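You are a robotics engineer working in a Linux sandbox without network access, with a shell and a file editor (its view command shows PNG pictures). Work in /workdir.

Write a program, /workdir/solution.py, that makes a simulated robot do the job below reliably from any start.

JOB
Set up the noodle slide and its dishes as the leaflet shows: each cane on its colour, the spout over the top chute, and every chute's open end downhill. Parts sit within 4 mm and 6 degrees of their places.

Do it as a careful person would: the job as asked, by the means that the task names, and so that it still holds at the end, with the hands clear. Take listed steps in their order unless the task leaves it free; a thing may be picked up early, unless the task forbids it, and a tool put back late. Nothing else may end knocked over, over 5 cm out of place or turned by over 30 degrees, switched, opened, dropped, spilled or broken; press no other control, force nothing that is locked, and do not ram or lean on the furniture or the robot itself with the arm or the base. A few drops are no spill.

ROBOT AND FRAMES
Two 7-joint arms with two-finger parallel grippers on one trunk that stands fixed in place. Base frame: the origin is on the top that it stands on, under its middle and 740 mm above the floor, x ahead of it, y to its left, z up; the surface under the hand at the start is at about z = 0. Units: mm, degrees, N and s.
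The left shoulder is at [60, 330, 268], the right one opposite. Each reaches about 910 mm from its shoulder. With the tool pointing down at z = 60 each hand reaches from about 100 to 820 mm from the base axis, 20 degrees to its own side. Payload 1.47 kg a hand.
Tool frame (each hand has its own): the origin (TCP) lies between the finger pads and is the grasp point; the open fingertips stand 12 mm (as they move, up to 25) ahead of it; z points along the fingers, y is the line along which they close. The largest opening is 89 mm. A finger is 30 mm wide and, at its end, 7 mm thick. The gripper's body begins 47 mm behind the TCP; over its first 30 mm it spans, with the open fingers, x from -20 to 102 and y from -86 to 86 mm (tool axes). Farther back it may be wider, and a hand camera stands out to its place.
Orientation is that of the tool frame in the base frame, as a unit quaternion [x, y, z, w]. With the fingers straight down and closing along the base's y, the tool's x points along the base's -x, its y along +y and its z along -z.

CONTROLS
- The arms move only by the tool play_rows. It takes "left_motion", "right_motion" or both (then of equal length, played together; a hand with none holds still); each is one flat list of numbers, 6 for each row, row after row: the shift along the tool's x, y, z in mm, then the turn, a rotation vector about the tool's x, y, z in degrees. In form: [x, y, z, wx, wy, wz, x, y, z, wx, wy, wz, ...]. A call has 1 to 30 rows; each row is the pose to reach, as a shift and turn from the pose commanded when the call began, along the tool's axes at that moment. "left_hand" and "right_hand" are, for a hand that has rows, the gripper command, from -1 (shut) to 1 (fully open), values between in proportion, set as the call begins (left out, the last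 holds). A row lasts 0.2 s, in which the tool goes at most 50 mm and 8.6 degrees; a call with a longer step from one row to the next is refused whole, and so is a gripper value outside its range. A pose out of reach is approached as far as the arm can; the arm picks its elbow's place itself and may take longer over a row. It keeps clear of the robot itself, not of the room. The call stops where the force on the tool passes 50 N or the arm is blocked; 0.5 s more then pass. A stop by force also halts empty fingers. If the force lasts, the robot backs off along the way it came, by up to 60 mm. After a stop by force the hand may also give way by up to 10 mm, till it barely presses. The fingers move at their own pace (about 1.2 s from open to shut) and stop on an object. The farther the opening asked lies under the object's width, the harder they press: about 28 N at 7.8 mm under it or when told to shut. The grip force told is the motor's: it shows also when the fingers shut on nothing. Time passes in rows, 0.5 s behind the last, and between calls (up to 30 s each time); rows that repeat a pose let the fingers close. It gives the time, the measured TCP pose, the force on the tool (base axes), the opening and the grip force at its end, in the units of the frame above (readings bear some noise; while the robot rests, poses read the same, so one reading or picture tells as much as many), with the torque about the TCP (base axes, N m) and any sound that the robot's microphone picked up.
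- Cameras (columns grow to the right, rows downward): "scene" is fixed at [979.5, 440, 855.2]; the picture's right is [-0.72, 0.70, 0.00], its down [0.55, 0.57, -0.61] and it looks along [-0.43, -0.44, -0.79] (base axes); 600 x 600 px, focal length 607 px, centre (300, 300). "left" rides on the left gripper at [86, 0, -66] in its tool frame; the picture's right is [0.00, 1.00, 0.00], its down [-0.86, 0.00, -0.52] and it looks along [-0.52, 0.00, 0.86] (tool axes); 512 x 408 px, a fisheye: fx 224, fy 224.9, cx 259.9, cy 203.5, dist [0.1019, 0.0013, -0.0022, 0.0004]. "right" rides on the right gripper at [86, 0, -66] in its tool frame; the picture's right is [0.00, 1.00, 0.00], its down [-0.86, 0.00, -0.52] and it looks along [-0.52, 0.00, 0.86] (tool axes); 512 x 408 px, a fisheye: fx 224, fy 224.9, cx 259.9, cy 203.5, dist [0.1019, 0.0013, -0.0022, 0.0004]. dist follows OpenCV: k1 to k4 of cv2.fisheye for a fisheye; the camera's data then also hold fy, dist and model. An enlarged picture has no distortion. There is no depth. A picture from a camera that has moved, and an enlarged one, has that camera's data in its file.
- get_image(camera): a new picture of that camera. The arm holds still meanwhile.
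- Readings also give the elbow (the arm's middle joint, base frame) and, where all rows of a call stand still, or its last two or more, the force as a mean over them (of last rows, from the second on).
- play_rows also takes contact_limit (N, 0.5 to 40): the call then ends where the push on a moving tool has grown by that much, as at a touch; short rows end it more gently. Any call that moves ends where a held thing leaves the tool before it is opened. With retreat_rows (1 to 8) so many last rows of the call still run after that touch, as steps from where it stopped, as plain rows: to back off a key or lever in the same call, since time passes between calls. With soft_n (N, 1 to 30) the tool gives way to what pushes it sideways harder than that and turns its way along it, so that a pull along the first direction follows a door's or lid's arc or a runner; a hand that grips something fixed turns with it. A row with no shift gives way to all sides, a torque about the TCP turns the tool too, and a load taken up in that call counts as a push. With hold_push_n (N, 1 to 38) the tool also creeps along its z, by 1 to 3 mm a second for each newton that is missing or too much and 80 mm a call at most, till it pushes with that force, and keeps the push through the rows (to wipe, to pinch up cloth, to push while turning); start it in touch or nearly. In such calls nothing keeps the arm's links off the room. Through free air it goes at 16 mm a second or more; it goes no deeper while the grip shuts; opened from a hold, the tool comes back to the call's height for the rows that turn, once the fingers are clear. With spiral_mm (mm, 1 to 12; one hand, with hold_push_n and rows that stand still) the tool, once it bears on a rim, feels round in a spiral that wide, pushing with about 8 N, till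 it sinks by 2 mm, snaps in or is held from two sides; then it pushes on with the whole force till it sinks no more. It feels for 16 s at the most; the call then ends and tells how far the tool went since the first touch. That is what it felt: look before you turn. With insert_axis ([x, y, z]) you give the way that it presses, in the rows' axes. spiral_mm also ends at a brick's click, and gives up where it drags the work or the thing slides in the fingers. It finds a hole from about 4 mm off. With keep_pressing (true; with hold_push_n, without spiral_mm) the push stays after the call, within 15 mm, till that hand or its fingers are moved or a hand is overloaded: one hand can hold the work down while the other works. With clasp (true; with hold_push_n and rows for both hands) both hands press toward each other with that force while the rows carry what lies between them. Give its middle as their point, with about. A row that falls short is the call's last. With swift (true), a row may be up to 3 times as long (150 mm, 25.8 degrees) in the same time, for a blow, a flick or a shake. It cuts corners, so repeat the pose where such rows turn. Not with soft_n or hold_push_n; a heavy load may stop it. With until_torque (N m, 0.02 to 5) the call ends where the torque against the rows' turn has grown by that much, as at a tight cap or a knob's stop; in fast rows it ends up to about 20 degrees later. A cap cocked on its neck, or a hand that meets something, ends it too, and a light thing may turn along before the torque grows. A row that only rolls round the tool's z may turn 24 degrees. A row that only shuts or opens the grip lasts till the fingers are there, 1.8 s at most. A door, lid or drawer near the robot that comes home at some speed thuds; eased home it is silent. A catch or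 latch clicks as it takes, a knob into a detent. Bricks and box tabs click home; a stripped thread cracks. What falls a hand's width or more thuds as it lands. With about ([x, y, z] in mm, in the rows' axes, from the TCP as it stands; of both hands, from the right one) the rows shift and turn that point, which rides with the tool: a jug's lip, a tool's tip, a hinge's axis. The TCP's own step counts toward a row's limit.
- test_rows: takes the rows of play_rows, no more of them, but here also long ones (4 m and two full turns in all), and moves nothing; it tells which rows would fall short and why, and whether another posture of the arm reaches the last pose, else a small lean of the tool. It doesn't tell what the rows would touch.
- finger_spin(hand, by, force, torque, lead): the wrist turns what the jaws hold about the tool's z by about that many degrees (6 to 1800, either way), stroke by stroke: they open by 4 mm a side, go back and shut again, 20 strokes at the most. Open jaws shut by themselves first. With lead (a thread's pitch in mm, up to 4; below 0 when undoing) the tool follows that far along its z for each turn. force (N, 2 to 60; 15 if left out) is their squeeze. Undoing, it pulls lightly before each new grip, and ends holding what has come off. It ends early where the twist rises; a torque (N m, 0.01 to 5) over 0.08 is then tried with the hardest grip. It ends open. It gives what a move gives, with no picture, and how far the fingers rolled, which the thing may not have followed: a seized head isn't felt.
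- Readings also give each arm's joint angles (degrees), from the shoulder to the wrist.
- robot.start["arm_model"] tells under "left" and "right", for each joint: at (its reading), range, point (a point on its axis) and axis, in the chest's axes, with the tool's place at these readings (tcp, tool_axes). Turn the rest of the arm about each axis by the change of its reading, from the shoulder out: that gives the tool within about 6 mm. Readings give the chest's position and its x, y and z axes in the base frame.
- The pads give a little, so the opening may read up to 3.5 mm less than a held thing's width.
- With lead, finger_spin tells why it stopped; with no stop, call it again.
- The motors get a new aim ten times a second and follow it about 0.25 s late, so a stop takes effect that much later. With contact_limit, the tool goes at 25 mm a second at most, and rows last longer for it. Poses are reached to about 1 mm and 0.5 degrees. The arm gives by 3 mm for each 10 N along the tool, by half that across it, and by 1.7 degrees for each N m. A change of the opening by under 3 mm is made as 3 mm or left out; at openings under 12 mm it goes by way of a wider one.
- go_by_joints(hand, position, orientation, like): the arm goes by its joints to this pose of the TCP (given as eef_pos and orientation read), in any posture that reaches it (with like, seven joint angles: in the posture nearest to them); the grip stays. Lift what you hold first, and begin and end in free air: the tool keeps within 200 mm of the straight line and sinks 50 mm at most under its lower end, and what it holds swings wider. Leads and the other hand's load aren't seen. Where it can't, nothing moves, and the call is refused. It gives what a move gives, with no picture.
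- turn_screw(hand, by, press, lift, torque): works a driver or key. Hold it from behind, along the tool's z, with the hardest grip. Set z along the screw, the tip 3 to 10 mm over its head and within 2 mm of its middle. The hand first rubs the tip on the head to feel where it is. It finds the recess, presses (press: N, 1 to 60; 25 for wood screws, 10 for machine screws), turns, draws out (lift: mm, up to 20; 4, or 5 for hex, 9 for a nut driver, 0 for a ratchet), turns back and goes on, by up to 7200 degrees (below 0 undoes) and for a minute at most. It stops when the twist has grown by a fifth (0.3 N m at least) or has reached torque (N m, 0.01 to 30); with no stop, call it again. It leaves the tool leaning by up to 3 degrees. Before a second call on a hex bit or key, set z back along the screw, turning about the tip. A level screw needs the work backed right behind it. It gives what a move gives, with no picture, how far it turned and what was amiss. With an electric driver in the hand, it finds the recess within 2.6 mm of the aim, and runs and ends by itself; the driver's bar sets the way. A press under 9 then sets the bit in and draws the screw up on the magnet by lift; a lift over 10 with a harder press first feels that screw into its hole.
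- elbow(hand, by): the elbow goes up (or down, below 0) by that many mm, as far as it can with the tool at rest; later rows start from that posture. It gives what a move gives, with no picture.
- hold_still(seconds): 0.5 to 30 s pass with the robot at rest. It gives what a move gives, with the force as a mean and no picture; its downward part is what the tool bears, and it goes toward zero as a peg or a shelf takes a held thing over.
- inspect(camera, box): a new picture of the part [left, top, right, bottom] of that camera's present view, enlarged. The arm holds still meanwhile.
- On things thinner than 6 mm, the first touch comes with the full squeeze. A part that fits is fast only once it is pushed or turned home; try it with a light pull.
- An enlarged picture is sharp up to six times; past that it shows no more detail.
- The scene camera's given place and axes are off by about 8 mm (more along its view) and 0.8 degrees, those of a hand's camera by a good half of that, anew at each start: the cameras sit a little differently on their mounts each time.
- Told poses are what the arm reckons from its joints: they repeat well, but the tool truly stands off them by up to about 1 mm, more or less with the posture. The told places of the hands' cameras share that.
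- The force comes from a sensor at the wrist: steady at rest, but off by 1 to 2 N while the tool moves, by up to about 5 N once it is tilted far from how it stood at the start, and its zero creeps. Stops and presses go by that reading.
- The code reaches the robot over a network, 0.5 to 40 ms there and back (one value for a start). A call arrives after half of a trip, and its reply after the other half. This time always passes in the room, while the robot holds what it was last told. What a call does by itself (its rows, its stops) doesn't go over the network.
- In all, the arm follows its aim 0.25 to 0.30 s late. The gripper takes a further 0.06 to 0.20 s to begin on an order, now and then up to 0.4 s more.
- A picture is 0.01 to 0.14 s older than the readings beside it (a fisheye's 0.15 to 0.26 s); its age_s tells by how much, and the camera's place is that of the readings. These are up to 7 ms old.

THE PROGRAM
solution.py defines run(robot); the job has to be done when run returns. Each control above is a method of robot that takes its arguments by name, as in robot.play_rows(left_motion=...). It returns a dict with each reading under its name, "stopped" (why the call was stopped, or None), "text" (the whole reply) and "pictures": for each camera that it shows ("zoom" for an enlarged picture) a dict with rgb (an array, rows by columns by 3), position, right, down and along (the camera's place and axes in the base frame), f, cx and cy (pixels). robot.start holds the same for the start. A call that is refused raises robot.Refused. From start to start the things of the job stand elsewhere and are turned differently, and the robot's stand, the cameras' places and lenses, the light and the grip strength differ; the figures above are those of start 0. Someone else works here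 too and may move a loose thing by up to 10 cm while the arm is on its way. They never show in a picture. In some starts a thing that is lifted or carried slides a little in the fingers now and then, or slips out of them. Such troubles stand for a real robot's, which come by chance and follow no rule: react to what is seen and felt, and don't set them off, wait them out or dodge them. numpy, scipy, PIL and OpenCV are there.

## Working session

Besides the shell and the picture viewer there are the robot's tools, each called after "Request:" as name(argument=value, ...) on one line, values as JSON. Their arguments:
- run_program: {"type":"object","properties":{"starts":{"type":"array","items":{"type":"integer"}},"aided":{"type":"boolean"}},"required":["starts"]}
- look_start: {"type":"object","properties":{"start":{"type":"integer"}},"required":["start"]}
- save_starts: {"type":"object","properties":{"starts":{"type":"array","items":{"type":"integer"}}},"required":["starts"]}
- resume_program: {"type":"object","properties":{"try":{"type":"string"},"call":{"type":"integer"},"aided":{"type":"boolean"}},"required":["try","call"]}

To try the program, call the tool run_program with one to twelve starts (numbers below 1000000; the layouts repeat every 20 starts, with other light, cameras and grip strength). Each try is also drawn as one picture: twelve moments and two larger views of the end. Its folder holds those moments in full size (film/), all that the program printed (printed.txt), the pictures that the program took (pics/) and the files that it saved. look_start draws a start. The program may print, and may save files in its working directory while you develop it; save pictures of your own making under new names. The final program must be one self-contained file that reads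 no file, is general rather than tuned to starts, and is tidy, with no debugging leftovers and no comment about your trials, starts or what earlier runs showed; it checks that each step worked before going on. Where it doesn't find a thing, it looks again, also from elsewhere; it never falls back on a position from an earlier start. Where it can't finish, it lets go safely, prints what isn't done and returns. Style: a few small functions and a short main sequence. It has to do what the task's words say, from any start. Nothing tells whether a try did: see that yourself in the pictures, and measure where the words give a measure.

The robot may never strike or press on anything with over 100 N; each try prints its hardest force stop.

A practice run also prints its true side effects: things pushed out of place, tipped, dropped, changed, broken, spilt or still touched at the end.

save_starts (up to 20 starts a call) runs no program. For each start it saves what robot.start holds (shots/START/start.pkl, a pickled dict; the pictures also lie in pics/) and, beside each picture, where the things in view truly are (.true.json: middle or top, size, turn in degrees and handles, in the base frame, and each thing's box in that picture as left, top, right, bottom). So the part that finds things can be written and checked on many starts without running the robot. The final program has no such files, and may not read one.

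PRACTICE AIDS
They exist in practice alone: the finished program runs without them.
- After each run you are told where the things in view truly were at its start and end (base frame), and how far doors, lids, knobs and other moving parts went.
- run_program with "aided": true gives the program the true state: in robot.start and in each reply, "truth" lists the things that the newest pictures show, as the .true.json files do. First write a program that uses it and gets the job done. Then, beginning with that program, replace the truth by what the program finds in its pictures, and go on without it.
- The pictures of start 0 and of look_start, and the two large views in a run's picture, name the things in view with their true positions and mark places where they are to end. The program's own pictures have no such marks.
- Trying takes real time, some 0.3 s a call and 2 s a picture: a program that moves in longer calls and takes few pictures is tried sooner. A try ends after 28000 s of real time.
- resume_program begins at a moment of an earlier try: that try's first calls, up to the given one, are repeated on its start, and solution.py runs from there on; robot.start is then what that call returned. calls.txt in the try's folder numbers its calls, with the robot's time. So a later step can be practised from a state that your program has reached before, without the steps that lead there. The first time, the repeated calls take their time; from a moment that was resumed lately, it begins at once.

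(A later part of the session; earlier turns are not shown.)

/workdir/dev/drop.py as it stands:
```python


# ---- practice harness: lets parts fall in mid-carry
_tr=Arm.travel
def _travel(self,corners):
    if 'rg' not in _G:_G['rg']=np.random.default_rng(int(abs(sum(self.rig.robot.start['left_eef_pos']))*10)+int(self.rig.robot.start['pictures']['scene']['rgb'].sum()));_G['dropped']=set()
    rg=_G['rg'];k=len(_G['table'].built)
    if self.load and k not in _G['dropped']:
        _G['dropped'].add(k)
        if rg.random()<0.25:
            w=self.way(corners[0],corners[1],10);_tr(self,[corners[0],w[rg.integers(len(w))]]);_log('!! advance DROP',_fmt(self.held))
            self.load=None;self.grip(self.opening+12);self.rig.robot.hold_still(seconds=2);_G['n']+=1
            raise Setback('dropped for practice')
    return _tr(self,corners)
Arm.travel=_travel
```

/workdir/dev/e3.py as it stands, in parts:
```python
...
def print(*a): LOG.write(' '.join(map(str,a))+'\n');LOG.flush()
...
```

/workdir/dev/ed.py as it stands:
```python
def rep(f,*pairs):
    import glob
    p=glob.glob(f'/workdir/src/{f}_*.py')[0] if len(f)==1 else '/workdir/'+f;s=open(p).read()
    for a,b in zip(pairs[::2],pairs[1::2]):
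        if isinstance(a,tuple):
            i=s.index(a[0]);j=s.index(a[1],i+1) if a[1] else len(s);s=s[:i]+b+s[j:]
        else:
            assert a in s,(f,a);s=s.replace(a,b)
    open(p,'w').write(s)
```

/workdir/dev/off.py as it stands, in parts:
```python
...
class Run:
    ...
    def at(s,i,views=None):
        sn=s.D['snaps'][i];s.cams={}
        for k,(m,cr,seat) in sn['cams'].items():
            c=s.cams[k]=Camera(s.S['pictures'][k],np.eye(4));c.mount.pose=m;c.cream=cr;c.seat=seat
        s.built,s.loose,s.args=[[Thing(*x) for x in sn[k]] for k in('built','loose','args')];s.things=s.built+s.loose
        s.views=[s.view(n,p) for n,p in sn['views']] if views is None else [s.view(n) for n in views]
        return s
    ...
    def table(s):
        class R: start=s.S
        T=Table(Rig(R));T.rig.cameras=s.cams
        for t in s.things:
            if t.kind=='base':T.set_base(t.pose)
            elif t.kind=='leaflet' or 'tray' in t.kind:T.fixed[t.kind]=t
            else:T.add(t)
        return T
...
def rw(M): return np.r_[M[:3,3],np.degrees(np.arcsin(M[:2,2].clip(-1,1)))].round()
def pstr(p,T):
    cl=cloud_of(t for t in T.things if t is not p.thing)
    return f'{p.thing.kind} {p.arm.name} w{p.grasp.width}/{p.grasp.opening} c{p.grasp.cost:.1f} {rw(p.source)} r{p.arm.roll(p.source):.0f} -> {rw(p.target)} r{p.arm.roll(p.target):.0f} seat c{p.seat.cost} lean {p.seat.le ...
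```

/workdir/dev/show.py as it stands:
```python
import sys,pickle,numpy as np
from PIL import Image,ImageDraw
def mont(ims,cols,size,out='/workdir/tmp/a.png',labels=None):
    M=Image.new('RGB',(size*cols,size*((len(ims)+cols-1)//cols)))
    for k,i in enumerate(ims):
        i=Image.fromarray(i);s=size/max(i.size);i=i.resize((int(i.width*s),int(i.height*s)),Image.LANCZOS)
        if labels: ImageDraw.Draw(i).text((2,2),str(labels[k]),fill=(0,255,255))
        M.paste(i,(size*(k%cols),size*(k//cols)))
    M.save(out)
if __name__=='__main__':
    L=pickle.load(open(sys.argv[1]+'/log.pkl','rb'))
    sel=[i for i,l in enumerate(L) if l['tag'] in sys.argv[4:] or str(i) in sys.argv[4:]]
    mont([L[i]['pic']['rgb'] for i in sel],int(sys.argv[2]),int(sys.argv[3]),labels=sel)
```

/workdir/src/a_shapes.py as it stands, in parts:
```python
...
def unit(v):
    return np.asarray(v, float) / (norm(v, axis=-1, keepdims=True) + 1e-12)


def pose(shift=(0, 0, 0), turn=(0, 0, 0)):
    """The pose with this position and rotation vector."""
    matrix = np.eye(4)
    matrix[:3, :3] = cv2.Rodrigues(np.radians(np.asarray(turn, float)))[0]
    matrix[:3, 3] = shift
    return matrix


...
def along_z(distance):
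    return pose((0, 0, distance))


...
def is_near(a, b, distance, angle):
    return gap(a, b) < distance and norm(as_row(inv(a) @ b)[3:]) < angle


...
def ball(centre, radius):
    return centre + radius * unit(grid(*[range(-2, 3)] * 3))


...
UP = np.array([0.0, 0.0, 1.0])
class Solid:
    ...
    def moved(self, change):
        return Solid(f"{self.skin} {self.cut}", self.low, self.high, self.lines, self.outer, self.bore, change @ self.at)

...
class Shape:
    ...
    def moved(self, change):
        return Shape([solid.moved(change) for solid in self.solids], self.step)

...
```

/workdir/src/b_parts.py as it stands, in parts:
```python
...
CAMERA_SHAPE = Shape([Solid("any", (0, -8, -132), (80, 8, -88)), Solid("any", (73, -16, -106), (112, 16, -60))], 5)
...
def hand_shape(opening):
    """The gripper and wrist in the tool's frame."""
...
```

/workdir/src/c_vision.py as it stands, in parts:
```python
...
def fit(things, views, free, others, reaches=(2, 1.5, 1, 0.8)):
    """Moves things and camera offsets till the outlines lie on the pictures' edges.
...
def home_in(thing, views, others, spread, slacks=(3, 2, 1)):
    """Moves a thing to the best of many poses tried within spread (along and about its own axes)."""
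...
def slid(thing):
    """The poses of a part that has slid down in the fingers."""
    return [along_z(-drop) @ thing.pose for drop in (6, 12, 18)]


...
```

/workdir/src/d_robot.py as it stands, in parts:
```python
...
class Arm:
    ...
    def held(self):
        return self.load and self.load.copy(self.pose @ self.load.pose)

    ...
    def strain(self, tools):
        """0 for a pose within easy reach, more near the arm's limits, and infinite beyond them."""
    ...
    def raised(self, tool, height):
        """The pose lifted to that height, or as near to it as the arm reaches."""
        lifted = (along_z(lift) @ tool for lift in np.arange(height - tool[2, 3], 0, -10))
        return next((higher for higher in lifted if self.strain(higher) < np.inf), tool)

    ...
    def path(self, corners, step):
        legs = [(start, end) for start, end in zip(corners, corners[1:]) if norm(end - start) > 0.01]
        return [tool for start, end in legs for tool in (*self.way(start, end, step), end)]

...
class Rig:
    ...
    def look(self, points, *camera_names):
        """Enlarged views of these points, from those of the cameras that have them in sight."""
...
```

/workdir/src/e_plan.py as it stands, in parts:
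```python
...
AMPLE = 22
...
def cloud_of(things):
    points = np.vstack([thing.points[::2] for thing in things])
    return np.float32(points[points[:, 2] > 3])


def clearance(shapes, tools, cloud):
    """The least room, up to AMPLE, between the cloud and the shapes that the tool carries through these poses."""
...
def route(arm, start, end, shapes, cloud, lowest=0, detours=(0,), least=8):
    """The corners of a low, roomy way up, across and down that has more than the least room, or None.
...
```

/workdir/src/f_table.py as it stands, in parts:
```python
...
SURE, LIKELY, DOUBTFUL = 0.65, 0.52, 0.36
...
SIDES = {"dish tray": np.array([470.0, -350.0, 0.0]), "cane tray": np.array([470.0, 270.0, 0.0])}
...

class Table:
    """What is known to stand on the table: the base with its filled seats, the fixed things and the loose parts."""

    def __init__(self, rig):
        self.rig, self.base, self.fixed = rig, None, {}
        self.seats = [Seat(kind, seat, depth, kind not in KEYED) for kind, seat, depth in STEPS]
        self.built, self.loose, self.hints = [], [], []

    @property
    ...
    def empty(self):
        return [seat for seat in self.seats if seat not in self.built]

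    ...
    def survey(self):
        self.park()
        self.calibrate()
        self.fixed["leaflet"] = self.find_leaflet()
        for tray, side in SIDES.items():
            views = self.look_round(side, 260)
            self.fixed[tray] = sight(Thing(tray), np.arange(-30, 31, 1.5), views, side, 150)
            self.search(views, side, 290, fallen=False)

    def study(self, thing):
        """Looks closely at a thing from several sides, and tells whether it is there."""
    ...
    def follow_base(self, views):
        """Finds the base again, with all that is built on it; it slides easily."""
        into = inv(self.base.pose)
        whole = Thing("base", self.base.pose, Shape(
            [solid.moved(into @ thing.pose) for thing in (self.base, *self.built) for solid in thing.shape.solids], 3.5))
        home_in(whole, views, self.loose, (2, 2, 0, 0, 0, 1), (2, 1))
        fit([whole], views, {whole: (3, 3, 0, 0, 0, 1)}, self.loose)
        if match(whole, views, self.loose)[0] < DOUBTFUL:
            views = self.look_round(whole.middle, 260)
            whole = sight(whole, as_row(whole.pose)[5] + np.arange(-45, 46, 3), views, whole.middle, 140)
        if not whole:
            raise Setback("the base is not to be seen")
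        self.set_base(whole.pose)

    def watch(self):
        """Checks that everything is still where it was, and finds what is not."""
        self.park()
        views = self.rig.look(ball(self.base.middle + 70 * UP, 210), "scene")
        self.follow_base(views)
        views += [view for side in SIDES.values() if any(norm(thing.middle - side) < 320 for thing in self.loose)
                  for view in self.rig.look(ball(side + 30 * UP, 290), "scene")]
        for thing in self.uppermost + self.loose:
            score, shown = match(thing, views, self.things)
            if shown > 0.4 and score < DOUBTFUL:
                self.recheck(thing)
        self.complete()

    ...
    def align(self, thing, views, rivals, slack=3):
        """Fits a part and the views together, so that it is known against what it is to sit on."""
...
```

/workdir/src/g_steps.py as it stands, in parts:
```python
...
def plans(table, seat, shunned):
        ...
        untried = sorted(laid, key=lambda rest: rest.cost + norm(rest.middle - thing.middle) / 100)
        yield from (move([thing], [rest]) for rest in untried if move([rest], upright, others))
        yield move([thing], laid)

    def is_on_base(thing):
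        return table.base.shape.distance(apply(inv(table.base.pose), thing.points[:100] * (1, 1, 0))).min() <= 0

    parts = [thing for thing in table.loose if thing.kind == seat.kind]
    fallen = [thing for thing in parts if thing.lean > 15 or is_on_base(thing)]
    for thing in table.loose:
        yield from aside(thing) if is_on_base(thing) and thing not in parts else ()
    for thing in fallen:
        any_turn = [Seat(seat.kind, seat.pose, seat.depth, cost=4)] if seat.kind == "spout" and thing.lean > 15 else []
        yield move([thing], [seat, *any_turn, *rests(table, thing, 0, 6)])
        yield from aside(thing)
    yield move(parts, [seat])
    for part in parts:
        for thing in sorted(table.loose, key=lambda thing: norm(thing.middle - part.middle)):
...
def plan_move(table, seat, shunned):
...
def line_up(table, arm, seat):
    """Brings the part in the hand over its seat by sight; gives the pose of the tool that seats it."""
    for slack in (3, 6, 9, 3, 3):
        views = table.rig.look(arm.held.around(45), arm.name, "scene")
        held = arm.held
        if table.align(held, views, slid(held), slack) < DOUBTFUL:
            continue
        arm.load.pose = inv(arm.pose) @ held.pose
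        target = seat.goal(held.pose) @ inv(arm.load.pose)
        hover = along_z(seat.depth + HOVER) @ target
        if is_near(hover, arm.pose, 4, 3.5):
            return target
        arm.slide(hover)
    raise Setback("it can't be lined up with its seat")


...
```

View /workdir/tmp/a.png

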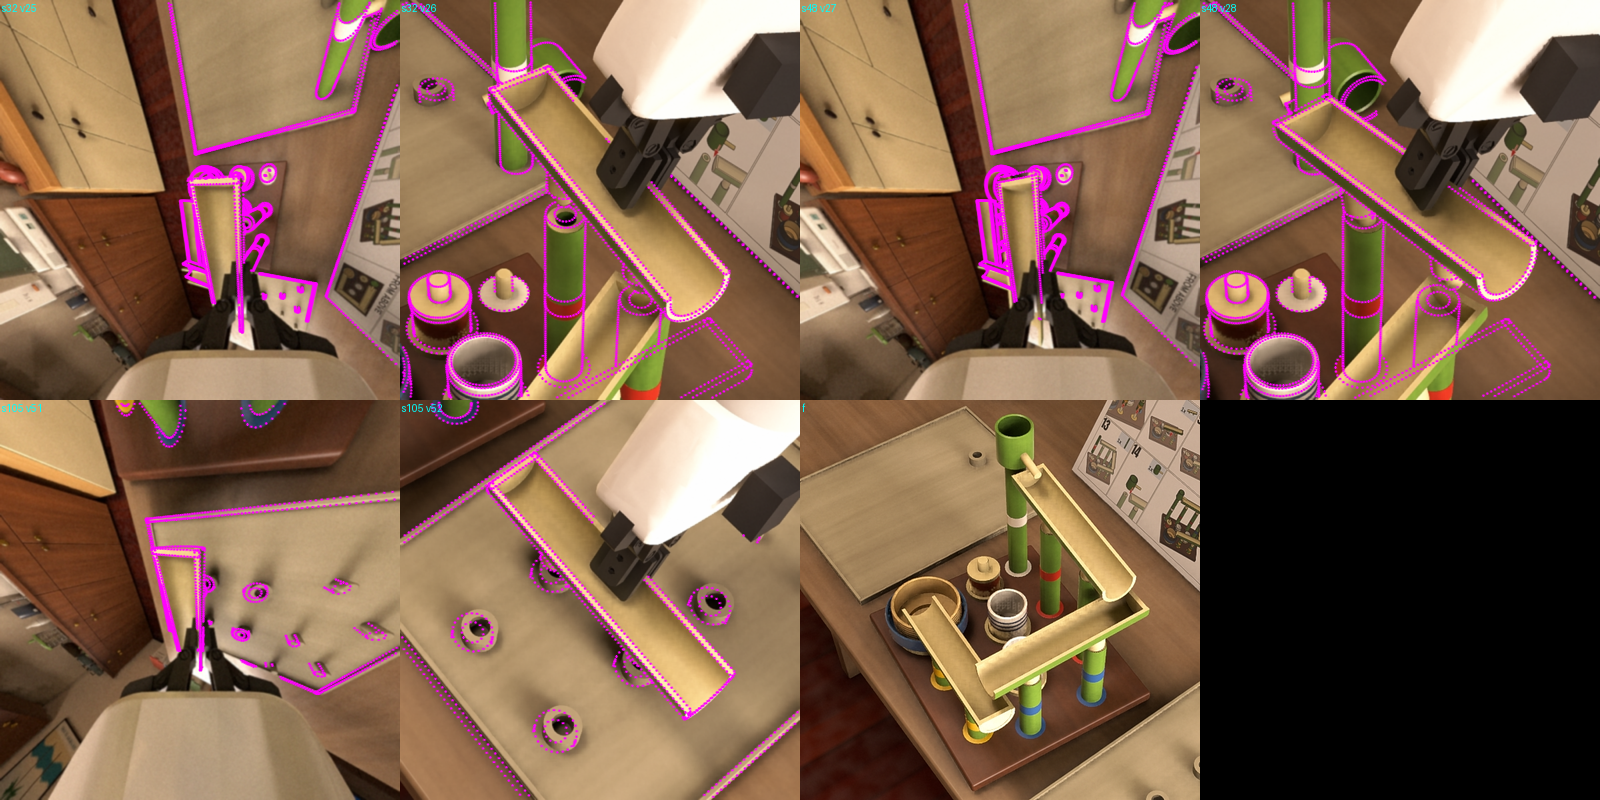

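```bash
cd /workdir && ./py - <<'E'
from off import *
r=Run('016_start11');T=r.at(20).table();st=T.empty[0];p=plan_move(T,st,[]);print(pstr(p,T))
shapes = hand_shape(p.grasp.width), CAMERA_SHAPE, p.thing.shape.moved(inv(p.source) @ p.at);cl=cloud_of(t for t in T.things if t is not p.thing)
c=route(p.arm,along_z(24)@p.source,along_z(p.seat.depth+24)@p.target,shapes,cl,0,(0,60,-60,120,-120),4)
print([rw(x) for x in c]);print([round(float(clearance(shapes,[t],cl))) for t in p.arm.path(c,10)])
E
```

```text
chute left w9/19 c5.9 [560. 296.  50.  39.  10.] r296 -> [513.   1. 197.  33. -12.] r124 seat c0 lean 0 e1.9 c4.2 e1.6 c0.0
[array([560., 296.,  94.,  39.,  10.]), array([418., 168., 164.,  37.,  -1.]), array([513.,   1., 233.,  33., -12.]), array([513.,   1., 233.,  33., -12.])]
[22, 22, 22, 22, 22, 22, 22, 22, 22, 22, 22, 22, 22, 22, 22, 22, 22, 22, 22, 22, 22, 22, 22, 22, 22, 18, 14, 11, 7, 5, 6, 11, 12, 11, 13, 17, 14, 10, 6, 11, 16, 19, 22, 22]
```

```bash
cd /workdir && ./py - <<'E'
from ed import rep
rep('e',('def route(','@lru_cache'),'''def route(arm, start, end, shapes, cloud, lowest=0, detours=(0,), least=12):
    """The corners of the lowest way up, across and down that has ample room, or else the most; None below the least.

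    Half way across it may lie to one side by any of the detours. Near its ends less room will do.
    """
    best, side = None, unit(np.cross(UP, (end - start)[:3, 3]))
    for height, detour in itertools.product(np.arange(max(lowest, min(start[2, 3], end[2, 3])), 480, 20), detours):
        rise, fall = arm.raised(start, height), arm.raised(end, height)
        straight = [rise, *arm.way(rise, fall)]
        corners = [rise, pose(detour * side) @ straight[len(straight) // 2], fall] if detour else [rise, fall]
        way = np.array([rise, *arm.path(corners, 15)])
        if lowest or arm.strain(way[2:-3]).sum() < np.inf:
            room = min(2 * clearance(shapes, [*way[:3], *way[-3:]], cloud), clearance(shapes, way[3:-3], cloud))
            if room > least:
                best, least = [*corners, end], room
            if room == AMPLE:
                break
    return best


''','''        near = []
        for tool in tools:''','''        near = [cloud[:0]]
        for tool in tools:''')
rep('f','least=4','least=8')
E
./lq 016_start11 245 330 1 | grep -v "l [0-9] \[" | cut -c1-140 | head -50
```

```text
 = sink False
 216 1757.70 l 17 cl [584.9 274.2 72.4 23.4 -1.1 -88.3] F [-0.7 -0.1 1.1] w 6.4 stopped in row 8 touch
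 = sink False
 219 1761.70 l 17 cl [585.2 276.6 72.5 23.6 -1 -88.2] F [-0.4 -0.3 0.9] w 6.4 stopped in row 7 touch
 = sink False
 222 1765.80 l 17 cl [584.1 276.7 72.5 23.3 -1 -88.2] F [-0.5 0 1] w 6.4 stopped in row 7 touch
 = sink False
 225 1769.90 l 17 cl [585.9 274.6 72.5 23.2 -1.1 -88.1] F [-0.2 -0.4 1] w 6.4 stopped in row 7 touch
 = sink False
 = align s120-121 <chute [607.7 274.2 31.4 -0.5 -0.7 90.4] te[-1.4 0.7 0.1]> v53,v54 3 -> 0.82
 231 1776.30 l 17 cl [584.9 276.2 72.6 23.1 -1.3 -88.6] F [-0.7 0.1 1.3] w 6.4 stopped in row 7 touch
 = sink False
 234 1780.10 l 17 cl [587.7 275.4 72.8 22.8 -1.2 -88.1] F [-0.3 -0.4 0.5] w 6.4 stopped in row 7 touch
 = sink False
 237 1784.10 l 17 cl [583.4 278.2 72.7 23.2 -1.5 -88.5] F [-0.6 0.2 0.5] w 6.4 stopped in row 8 touch
 = sink False
 240 1787.90 l 17 cl [583.5 273.2 72.7 23 -1.5 -88.5] F [-0.3 0 0.9] w 6.4 stopped in row 7 touch
 = sink False
 243 1791.60 l 17 cl [586.4 278.3 72.8 22.7 -1.2 -88.1] F [-0.9 -0.2 1.5] w 6.4 stopped in row 7 touch
 = sink False
 246 1795.50 l 16 cl [580.4 276.1 69.6 23.2 -1.2 -88.6] F [-0.8 -0.1 -0.3] w 6.4 stopped in row 7 touch
 = sink False
 249 1799.40 l 16 cl [586.7 273 72.5 22.9 -1.6 -88.5] F [-0.7 -0.1 0.8] w 6.4 stopped in row 6 touch
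 = sink False
 = align s136-137 <chute [606.2 275 31.2 0.3 -0.4 90.3] te[-1.3 0.8 -0.9]> v55,v56 3 -> 0.82
 255 1806.10 l 17 cl [584.8 275.5 72.5 23.2 -1.6 -88.4] F [-0.5 0.1 0.4] w 6.4 stopped in row 7 touch
 = sink False
 258 1809.90 l 17 cl [589.4 275.6 72.6 23 -1.9 -88.8] F [-0.5 0.3 0.3] w 6.4 stopped in row 7 touch
 = sink False
 261 1813.50 l 17 cl [582.4 279.9 72.9 22.7 -2.1 -88.3] F [-0.5 0.5 1] w 6.4 stopped in row 6 touch
 = sink False
 264 1817.30 l 17 cl [581.9 271.3 72.6 22.9 -2 -88.9] F [-0.7 -0.2 0.7] w 6.4 stopped in row 7 touch
 = sink False
 267 1821.10 l 17 cl [587.4 279.6 72.6 22.6 -2.1 -88.7] F [-0.6 0.2 0.7] w 6.4 stopped in row 7 touch
 = sink False
 270 1826.50 l 17 cl [580.1 275.3 60.7 23 -1.9 -88.7] F [-0.5 -0.2 0.5] w 6.4 stopped in row 15 touch
 = sink True
 271 1827.60 l 1 left_hand [580.1 275.3 60.6 23 -1.8 -88.2] F [-0.4 0 0.2] w 18.9 
 = align s150-151 <chute [601.9 274.8 6.1 -0.8 -0.5 90.8] te[-1.5 1 1.2]> v57,v58 -> 0.82
>> recheck s152 call 274 <chute [602.2 274.4 6.8 -0.1 -0 89.9] te[-2.2 1.2 0.2]>
 278 1840.90 l 1 left_hand [572 432.3 322.2 -4.4 -38.3 -137] F [-0.5 1.9 -0.7] w 88.3 
 = pin_down s154-155 <chute [600 274.6 6.6 -0.3 -0.3 91] te[0.1 1.1 0.6]> v59,v60,v61 -> 0.82
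```

```bash
cd /workdir && ./lq 017_start9 18 360 | grep -v "pin_down" | cut -c1-180; ./lq 018_start8 21 80 | cut -c1-180
```

```text
 = base s0 v0 moved [0.26, -0.06, 0.01] 0.56 0.55 0.88 0.94 0.55 0.60 0.90 0.80 0.73 0.82 0.45 0.70 0.76 0.69
>> search s1 call 17 v3,v4,v5,v6 [554 115 0] 150
>> search s2 call 31 v7,v8,v9,v10 [600 -40 0] 220
 + <chute [549.2 82.5 63.6 8 45.7 95.6] te[0.7 0.7 -15.1]> loose
>> advance s7 call 49 <chute 
 PLAN right <chute [548.8 41.2 99.8 0.2 -4.3 1.5] te[-0.3 -1 -1.5]> w 9/19 seatc 0 src [549.5 14.4 151.6 -1 36.3 1.5] roll 200 dst [549.5 20.4 152.7 -1.1 32.8 1.9] roll 203
 = align s14-15 <chute [548.6 48 126.5 -0.7 -6.8 4.3] te[-0.7 -0.5 -2.3]> v19,v20 3 -> 0.76
 = align s16-17 <chute [549 42.7 123 -0.1 -0.2 1.7] te[-0.4 -0.6 0.1]> v21,v22 6 -> 0.77
 = sink True
 = align s20-21 <chute [549.9 44.9 95.9 6.3 -0.1 2.8] te[-0.5 -0.8 -6.3]> v23,v24 -> 0.77
>> recheck s22 call 76 <chute [548.7 43.4 98.8 0.2 -0 2.1] te[3.8 0.7 -13.7]>
 + <chute [549.8 45.1 95.5 6.6 -0.5 2.7] te[-0.6 -0.8 -5.6]> loose
 = base s27 v28 moved [0.17, 0.05, -0.04] 0.78 0.54 0.86 0.90 0.58 0.61 0.88 0.78 0.75 0.84 0.78 0.06 0.78 0.77
>> recheck s28 call 95 <blue cane [588.8 44.6 16 -0 -0 91.8] te[11.2 24.4 9]>
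>> search s33 call 117 v34,v35,v36,v37 [588.8 44.6 0] 150
 + <blue cane [588.9 46.2 31 14 28.5 147.6] te[-0.5 -0.8 0.1]> loose
>> advance s38 call 130 <blue cane 
 PLAN left <chute [549.8 45.1 95.5 6.6 -0.5 2.7] te[-0.6 -0.8 -5.6]> w 9/19 seatc 0 src [553.7 21.8 148.7 3.1 33.2 -3.1] roll 211 dst [579.1 237.6 60.4 32.8 -8.3 -92.9] roll 97
>> recheck s45 call 139 <chute [549.8 45.1 95.5 6.6 -0.5 2.7] te[-0.6 -0.8 -5.6]>
 + <chute [550.1 45.5 96.1 6.5 -0.6 2.8] te[-0.8 -1.2 -6.3]> loose
!! advance the fingers did not get hold of it
 = base s50 v49 moved [0.19, 0.0, 0.01] 0.80 0.54 0.87 0.90 0.77 0.58 0.88 0.79 0.75 0.85 0.78 0.77 0.75
>> advance s51 call 155 <blue cane 
 PLAN left <chute [550.1 45.5 96.1 6.5 -0.6 2.8] te[-0.8 -1.2 -6.3]> w 9/19 seatc 0 src [554 22.1 149.2 3.1 33.3 176.9] roll 31 dst [579.1 237.6 60.4 32.8 -8.3 87.1] roll 277
 = align s58-59 <chute [604.9 236 33.3 -4.2 1 -85] te[0.2 -0.1 -2.1]> v55,v56 3 -> 0.83
 = align s60-61 <chute [603.5 235.2 31.2 -0.5 -0 -87.4] te[-0.2 0.2 -0.2]> v57,v58 6 -> 0.84
 = sink True
 = align s64-65 <chute [602.3 235 6.3 -0.6 0.3 -87] te[-0 0.3 1]> v59,v60 -> 0.83
>> recheck s66 call 179 <chute [602.3 234.9 6.5 0 0.2 -87] te[-0.3 0.4 0.7]>
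 + <chute [603.4 236.4 7.7 -1.2 0.3 -86.9] te[-0.8 -1.1 -0.4]> loose
 = base s71 v64 moved [0.02, -0.07, 0.02] 0.80 0.54 0.88 0.88 0.83 0.54 0.89 0.78 0.75 0.87 0.84 0.79 0.83
>> advance s72 call 198 <blue cane 
 PLAN left <blue cane [588.9 46.2 31 14 28.5 147.6] te[-0.5 0.2 0.1]> w 24/34 seatc 6 src [614.1 97.7 117.2 -14 -28.5 -38.7] roll 154 dst [425.5 321.8 109.6 -0 -0 15] roll 196
 = align s79-80 <blue cane [426.5 322.3 30.2 0.8 0 -150.7] te[-0.1 0.7 -1]> v70,v71 3 -> 0.83
 = sink True
 = align s83-84 <blue cane [425.5 322 6 -0.1 -0.1 -142.6] te[0.6 0.1 0]> v72,v73 -> 0.84
>> recheck s85 call 219 <blue cane [426.5 322.3 7 -0.2 -0.2 -150.7] te[-0.4 -0.1 -0.9]>
 + <blue cane [426 323.1 6.7 0.2 -0.2 -150.2] te[-0.2 -1 -0.6]> loose
 = base s90 v77 moved [0.04, 0.09, 0.01] 0.81 0.54 0.87 0.87 0.83 0.50 0.90 0.79 0.75 0.83 0.85 0.79 0.80
>> advance s91 call 235 <blue cane 
 PLAN left <blue cane [426 323.1 6.7 0.2 -0.2 -150.2] te[-0.2 -1 -0.6]> w 24/34 seatc 0 src [426 325.3 106 1.3 -9.7 99.2] roll 275 dst [591 43.8 115.4 -9 4.3 -25.5] roll 183
 = align s98-99 <blue cane [588 46 49.1 -0 0.6 88.1] te[-0.9 -0.5 0]> v83,v84 3 -> 0.81
 = sink True
 = align s102-103 <blue cane [588.5 44.6 16.1 -0.2 0.1 84.1] te[-0.3 -0.7 -0.1]> v85,v86 -> 0.83
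 + <blue cane [588.5 44.6 16.1 -0.2 0.1 84.1] te[-0.3 -0.7 -0.1]> BUILT [-0.3 0.1 0.1 0 0.2 -0]
 = base s104 v87 moved [-0.28, 0.02, 0.03] 0.81 0.53 0.88 0.87 0.72 0.57 0.92 0.79 0.72 0.84 0.86 0.81 0.83 0.83
>> advance s105 call 265 <chute 
 PLAN left <chute [549.2 82.5 63.6 8 45.7 95.6] te[-6.3 -42.3 -24.1]> w 40/62 seatc 0 src [554.4 110 87 -8.6 -22.4 88.8] roll 283 dst [546.1 43.2 135.4 28.6 0.9 1.9] roll 221
>> recheck s110 call 274 <chute [549.2 82.5 63.6 8 45.7 95.6] te[-6.3 -42.3 -24.1]>
!! advance it was not where it had been seen
 = base s115 v97 moved [0.0, 0.03, 0.0] 0.63 0.55 0.88 0.88 0.62 0.57 0.89 0.78 0.77 0.83 0.68 0.82 0.82 0.82
>> search s116 call 308 v100,v101,v102,v103 [553.3 105.3 0] 150
 + <chute [552.5 56.3 11.4 -15.1 14.8 87.6] te[2.2 -0.3 -18.1]> loose
>> advance s121 call 321 <chute 
 PLAN left <chute [552.5 56.3 11.4 -15.1 14.8 87.6] te[2.2 -0.3 -18.1]> w 40/50 seatc 6 src [537.9 88.7 60.8 11.9 -40.5 -103.3] roll 83 dst [534.9 214.1 65.1 -1.4 28.6 92.8] roll 2
 = align s128-129 <chute [535.5 232.8 29.9 -1.9 -0.3 -87.5] te[0.5 -0.2 0.3]> v112,v113 3 -> 0.83
 = sink True
 = align s132-133 <chute [535 230.9 5.4 -1.2 0.3 -87.2] te[-0.4 0.4 1.9]> v114,v115 -> 0.85
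>> recheck s134 call 343 <chute [534.4 232.6 6.2 -0.1 -0.3 -87.3] te[-0.3 -1 1]>
 + <chute [535.4 232.5 7.6 -0.8 0.3 -87.2] te[-1 -1.2 -0.3]> loose
 = base s139 v119 moved [-0.01, -0.05, -0.03] 0.83 0.56 0.88 0.93 0.86 0.55 0.90 0.78 0.77 0.84 0.84 0.83 0.84 0.82
>> advance s140 call 361 <chute 
>> advance s1 call 5 <lid 
 PLAN right <lid [659.8 -264.5 28.3 42.5 -1.7 69] te[-0.8 -0.1 -13.7]> w 40/62 seatc 0 src [672.3 -265 37 -12 0.5 -2.3] roll 188 dst [616.9 -422.2 37.7 -0 42.6 90] roll 67
 = pin_down s4-5 <lid [660.3 -265.4 29.6 39.8 -1.2 64.9] te[-0.7 0.7 -14]> v3,v4 3 -> 0.80
 = pin_down s6-7 <lid [658.9 -265.6 28.1 42.2 -1.4 66.3] te[0.2 1 -13.3]> v5 3 -> 0.78
 = align s8-9 <lid [617 -419.3 67.3 -0.3 53.1 -168.9] te[0.1 -1.2 -6.7]> v6,v7 3 -> 0.81
 = align s10-11 <lid [617.8 -421.3 72.6 -0.4 55 -171.8] te[-0.8 -0.6 -7.7]> v8,v9 6 -> 0.87
 = sink True
 = align s14-15 <lid [623.6 -425.4 19 -16.1 50.2 -154.6] te[-0.8 -16.4 1.2]> v10,v11 -> 0.25
>> recheck s16 call 28 <lid [617.1 -420.8 22.8 0.2 54.4 -171.5] te[1.8 -22 -1.2]>
 = pin_down s18-19 <lid [620.3 -434 12.6 4.1 43.2 -166.8] te[-2.3 -6.1 3.2]> v12,v13,v14,v15,v16 -> 0.36
 = base s21 v17 moved [-0.01, 0.0, -0.0] 0.82 0.56 0.84 0.90 0.86 0.76
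>> search s22 call 59 v20,v21,v22,v23 [617.2 -408 0] 150
 + <lid [620 -432.9 9.1 0.6 9.9 -167.3] te[-1.2 0.5 -1.7]> loose
>> advance s23 call 59 <lid 
 PLAN right <lid [620 -432.9 9.1 0.6 9.9 -167.3] te[-1.2 0.5 -1.7]> w 14/36 seatc 0 src [620.4 -425.8 49.5 -0.6 -9.9 86.8] roll 87 dst [563.6 79 82 -0 0 4.4] roll 215
 = pin_down s26-27 <lid [619.2 -431.9 6.5 0.5 9.3 -169.3] te[-0.3 -0.3 0.8]> v24,v25 3 -> 0.86
 = pin_down s28-29 <lid [619.2 -433.2 6.7 0.6 9.6 -165.9] te[-0.4 1 0.7]> v26 3 -> 0.88
```

```bash
cd /workdir && ./py - <<'E'
from ed import rep
rep('f','''class Table:''','''def track(thing, views, others):
    """Follows a big, level thing that may have slid a little."""
    home_in(thing, views, others, (3, 3, 0, 0, 0, 1), (2, 1))
    fit([thing], views, {thing: (3, 3, 0, 0, 0, 1)}, others)


class Table:''','''        home_in(whole, views, self.loose, (2, 2, 0, 0, 0, 1), (2, 1))
        fit([whole], views, {whole: (3, 3, 0, 0, 0, 1)}, self.loose)
''','''        track(whole, views, self.loose)
''','''        views += [view for side in SIDES.values() if any(norm(thing.middle - side) < 320 for thing in self.loose)
                  for view in self.rig.look(ball(side + 30 * UP, 290), "scene")]
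''','''        for tray, side in SIDES.items():
            if any(norm(thing.middle - side) < 320 for thing in self.loose):
                views += self.rig.look(ball(side + 30 * UP, 290), "scene")
                if self.fixed[tray]:
                    track(self.fixed[tray], views, self.things)
''')
rep('g','''    fallen = [thing for thing in parts if thing.lean > 15 or is_on_base(thing)]
''','''    fallen = sorted((thing for thing in parts if thing.lean > 15 or is_on_base(thing)), key=lambda thing: -thing.lean)
''','''        if table.align(held, views, slid(held), slack) < DOUBTFUL:
''','''        if table.align(held, views, slid(held), slack) < DOUBTFUL or not is_near(held.pose, arm.held.pose, 40, 50):
''')
rep('dev/drop.py','''w=self.way(corners[0],corners[1],10);_tr(self,[corners[0],w[rg.integers(len(w))]])''','''w=self.path([self.pose,*corners],28);_tr(self,w[:1+rg.integers(min(len(w),12 if rg.random()<.5 else 99))])''')
E
./build dev/drop.py
```

```text
1740 solution.py
```

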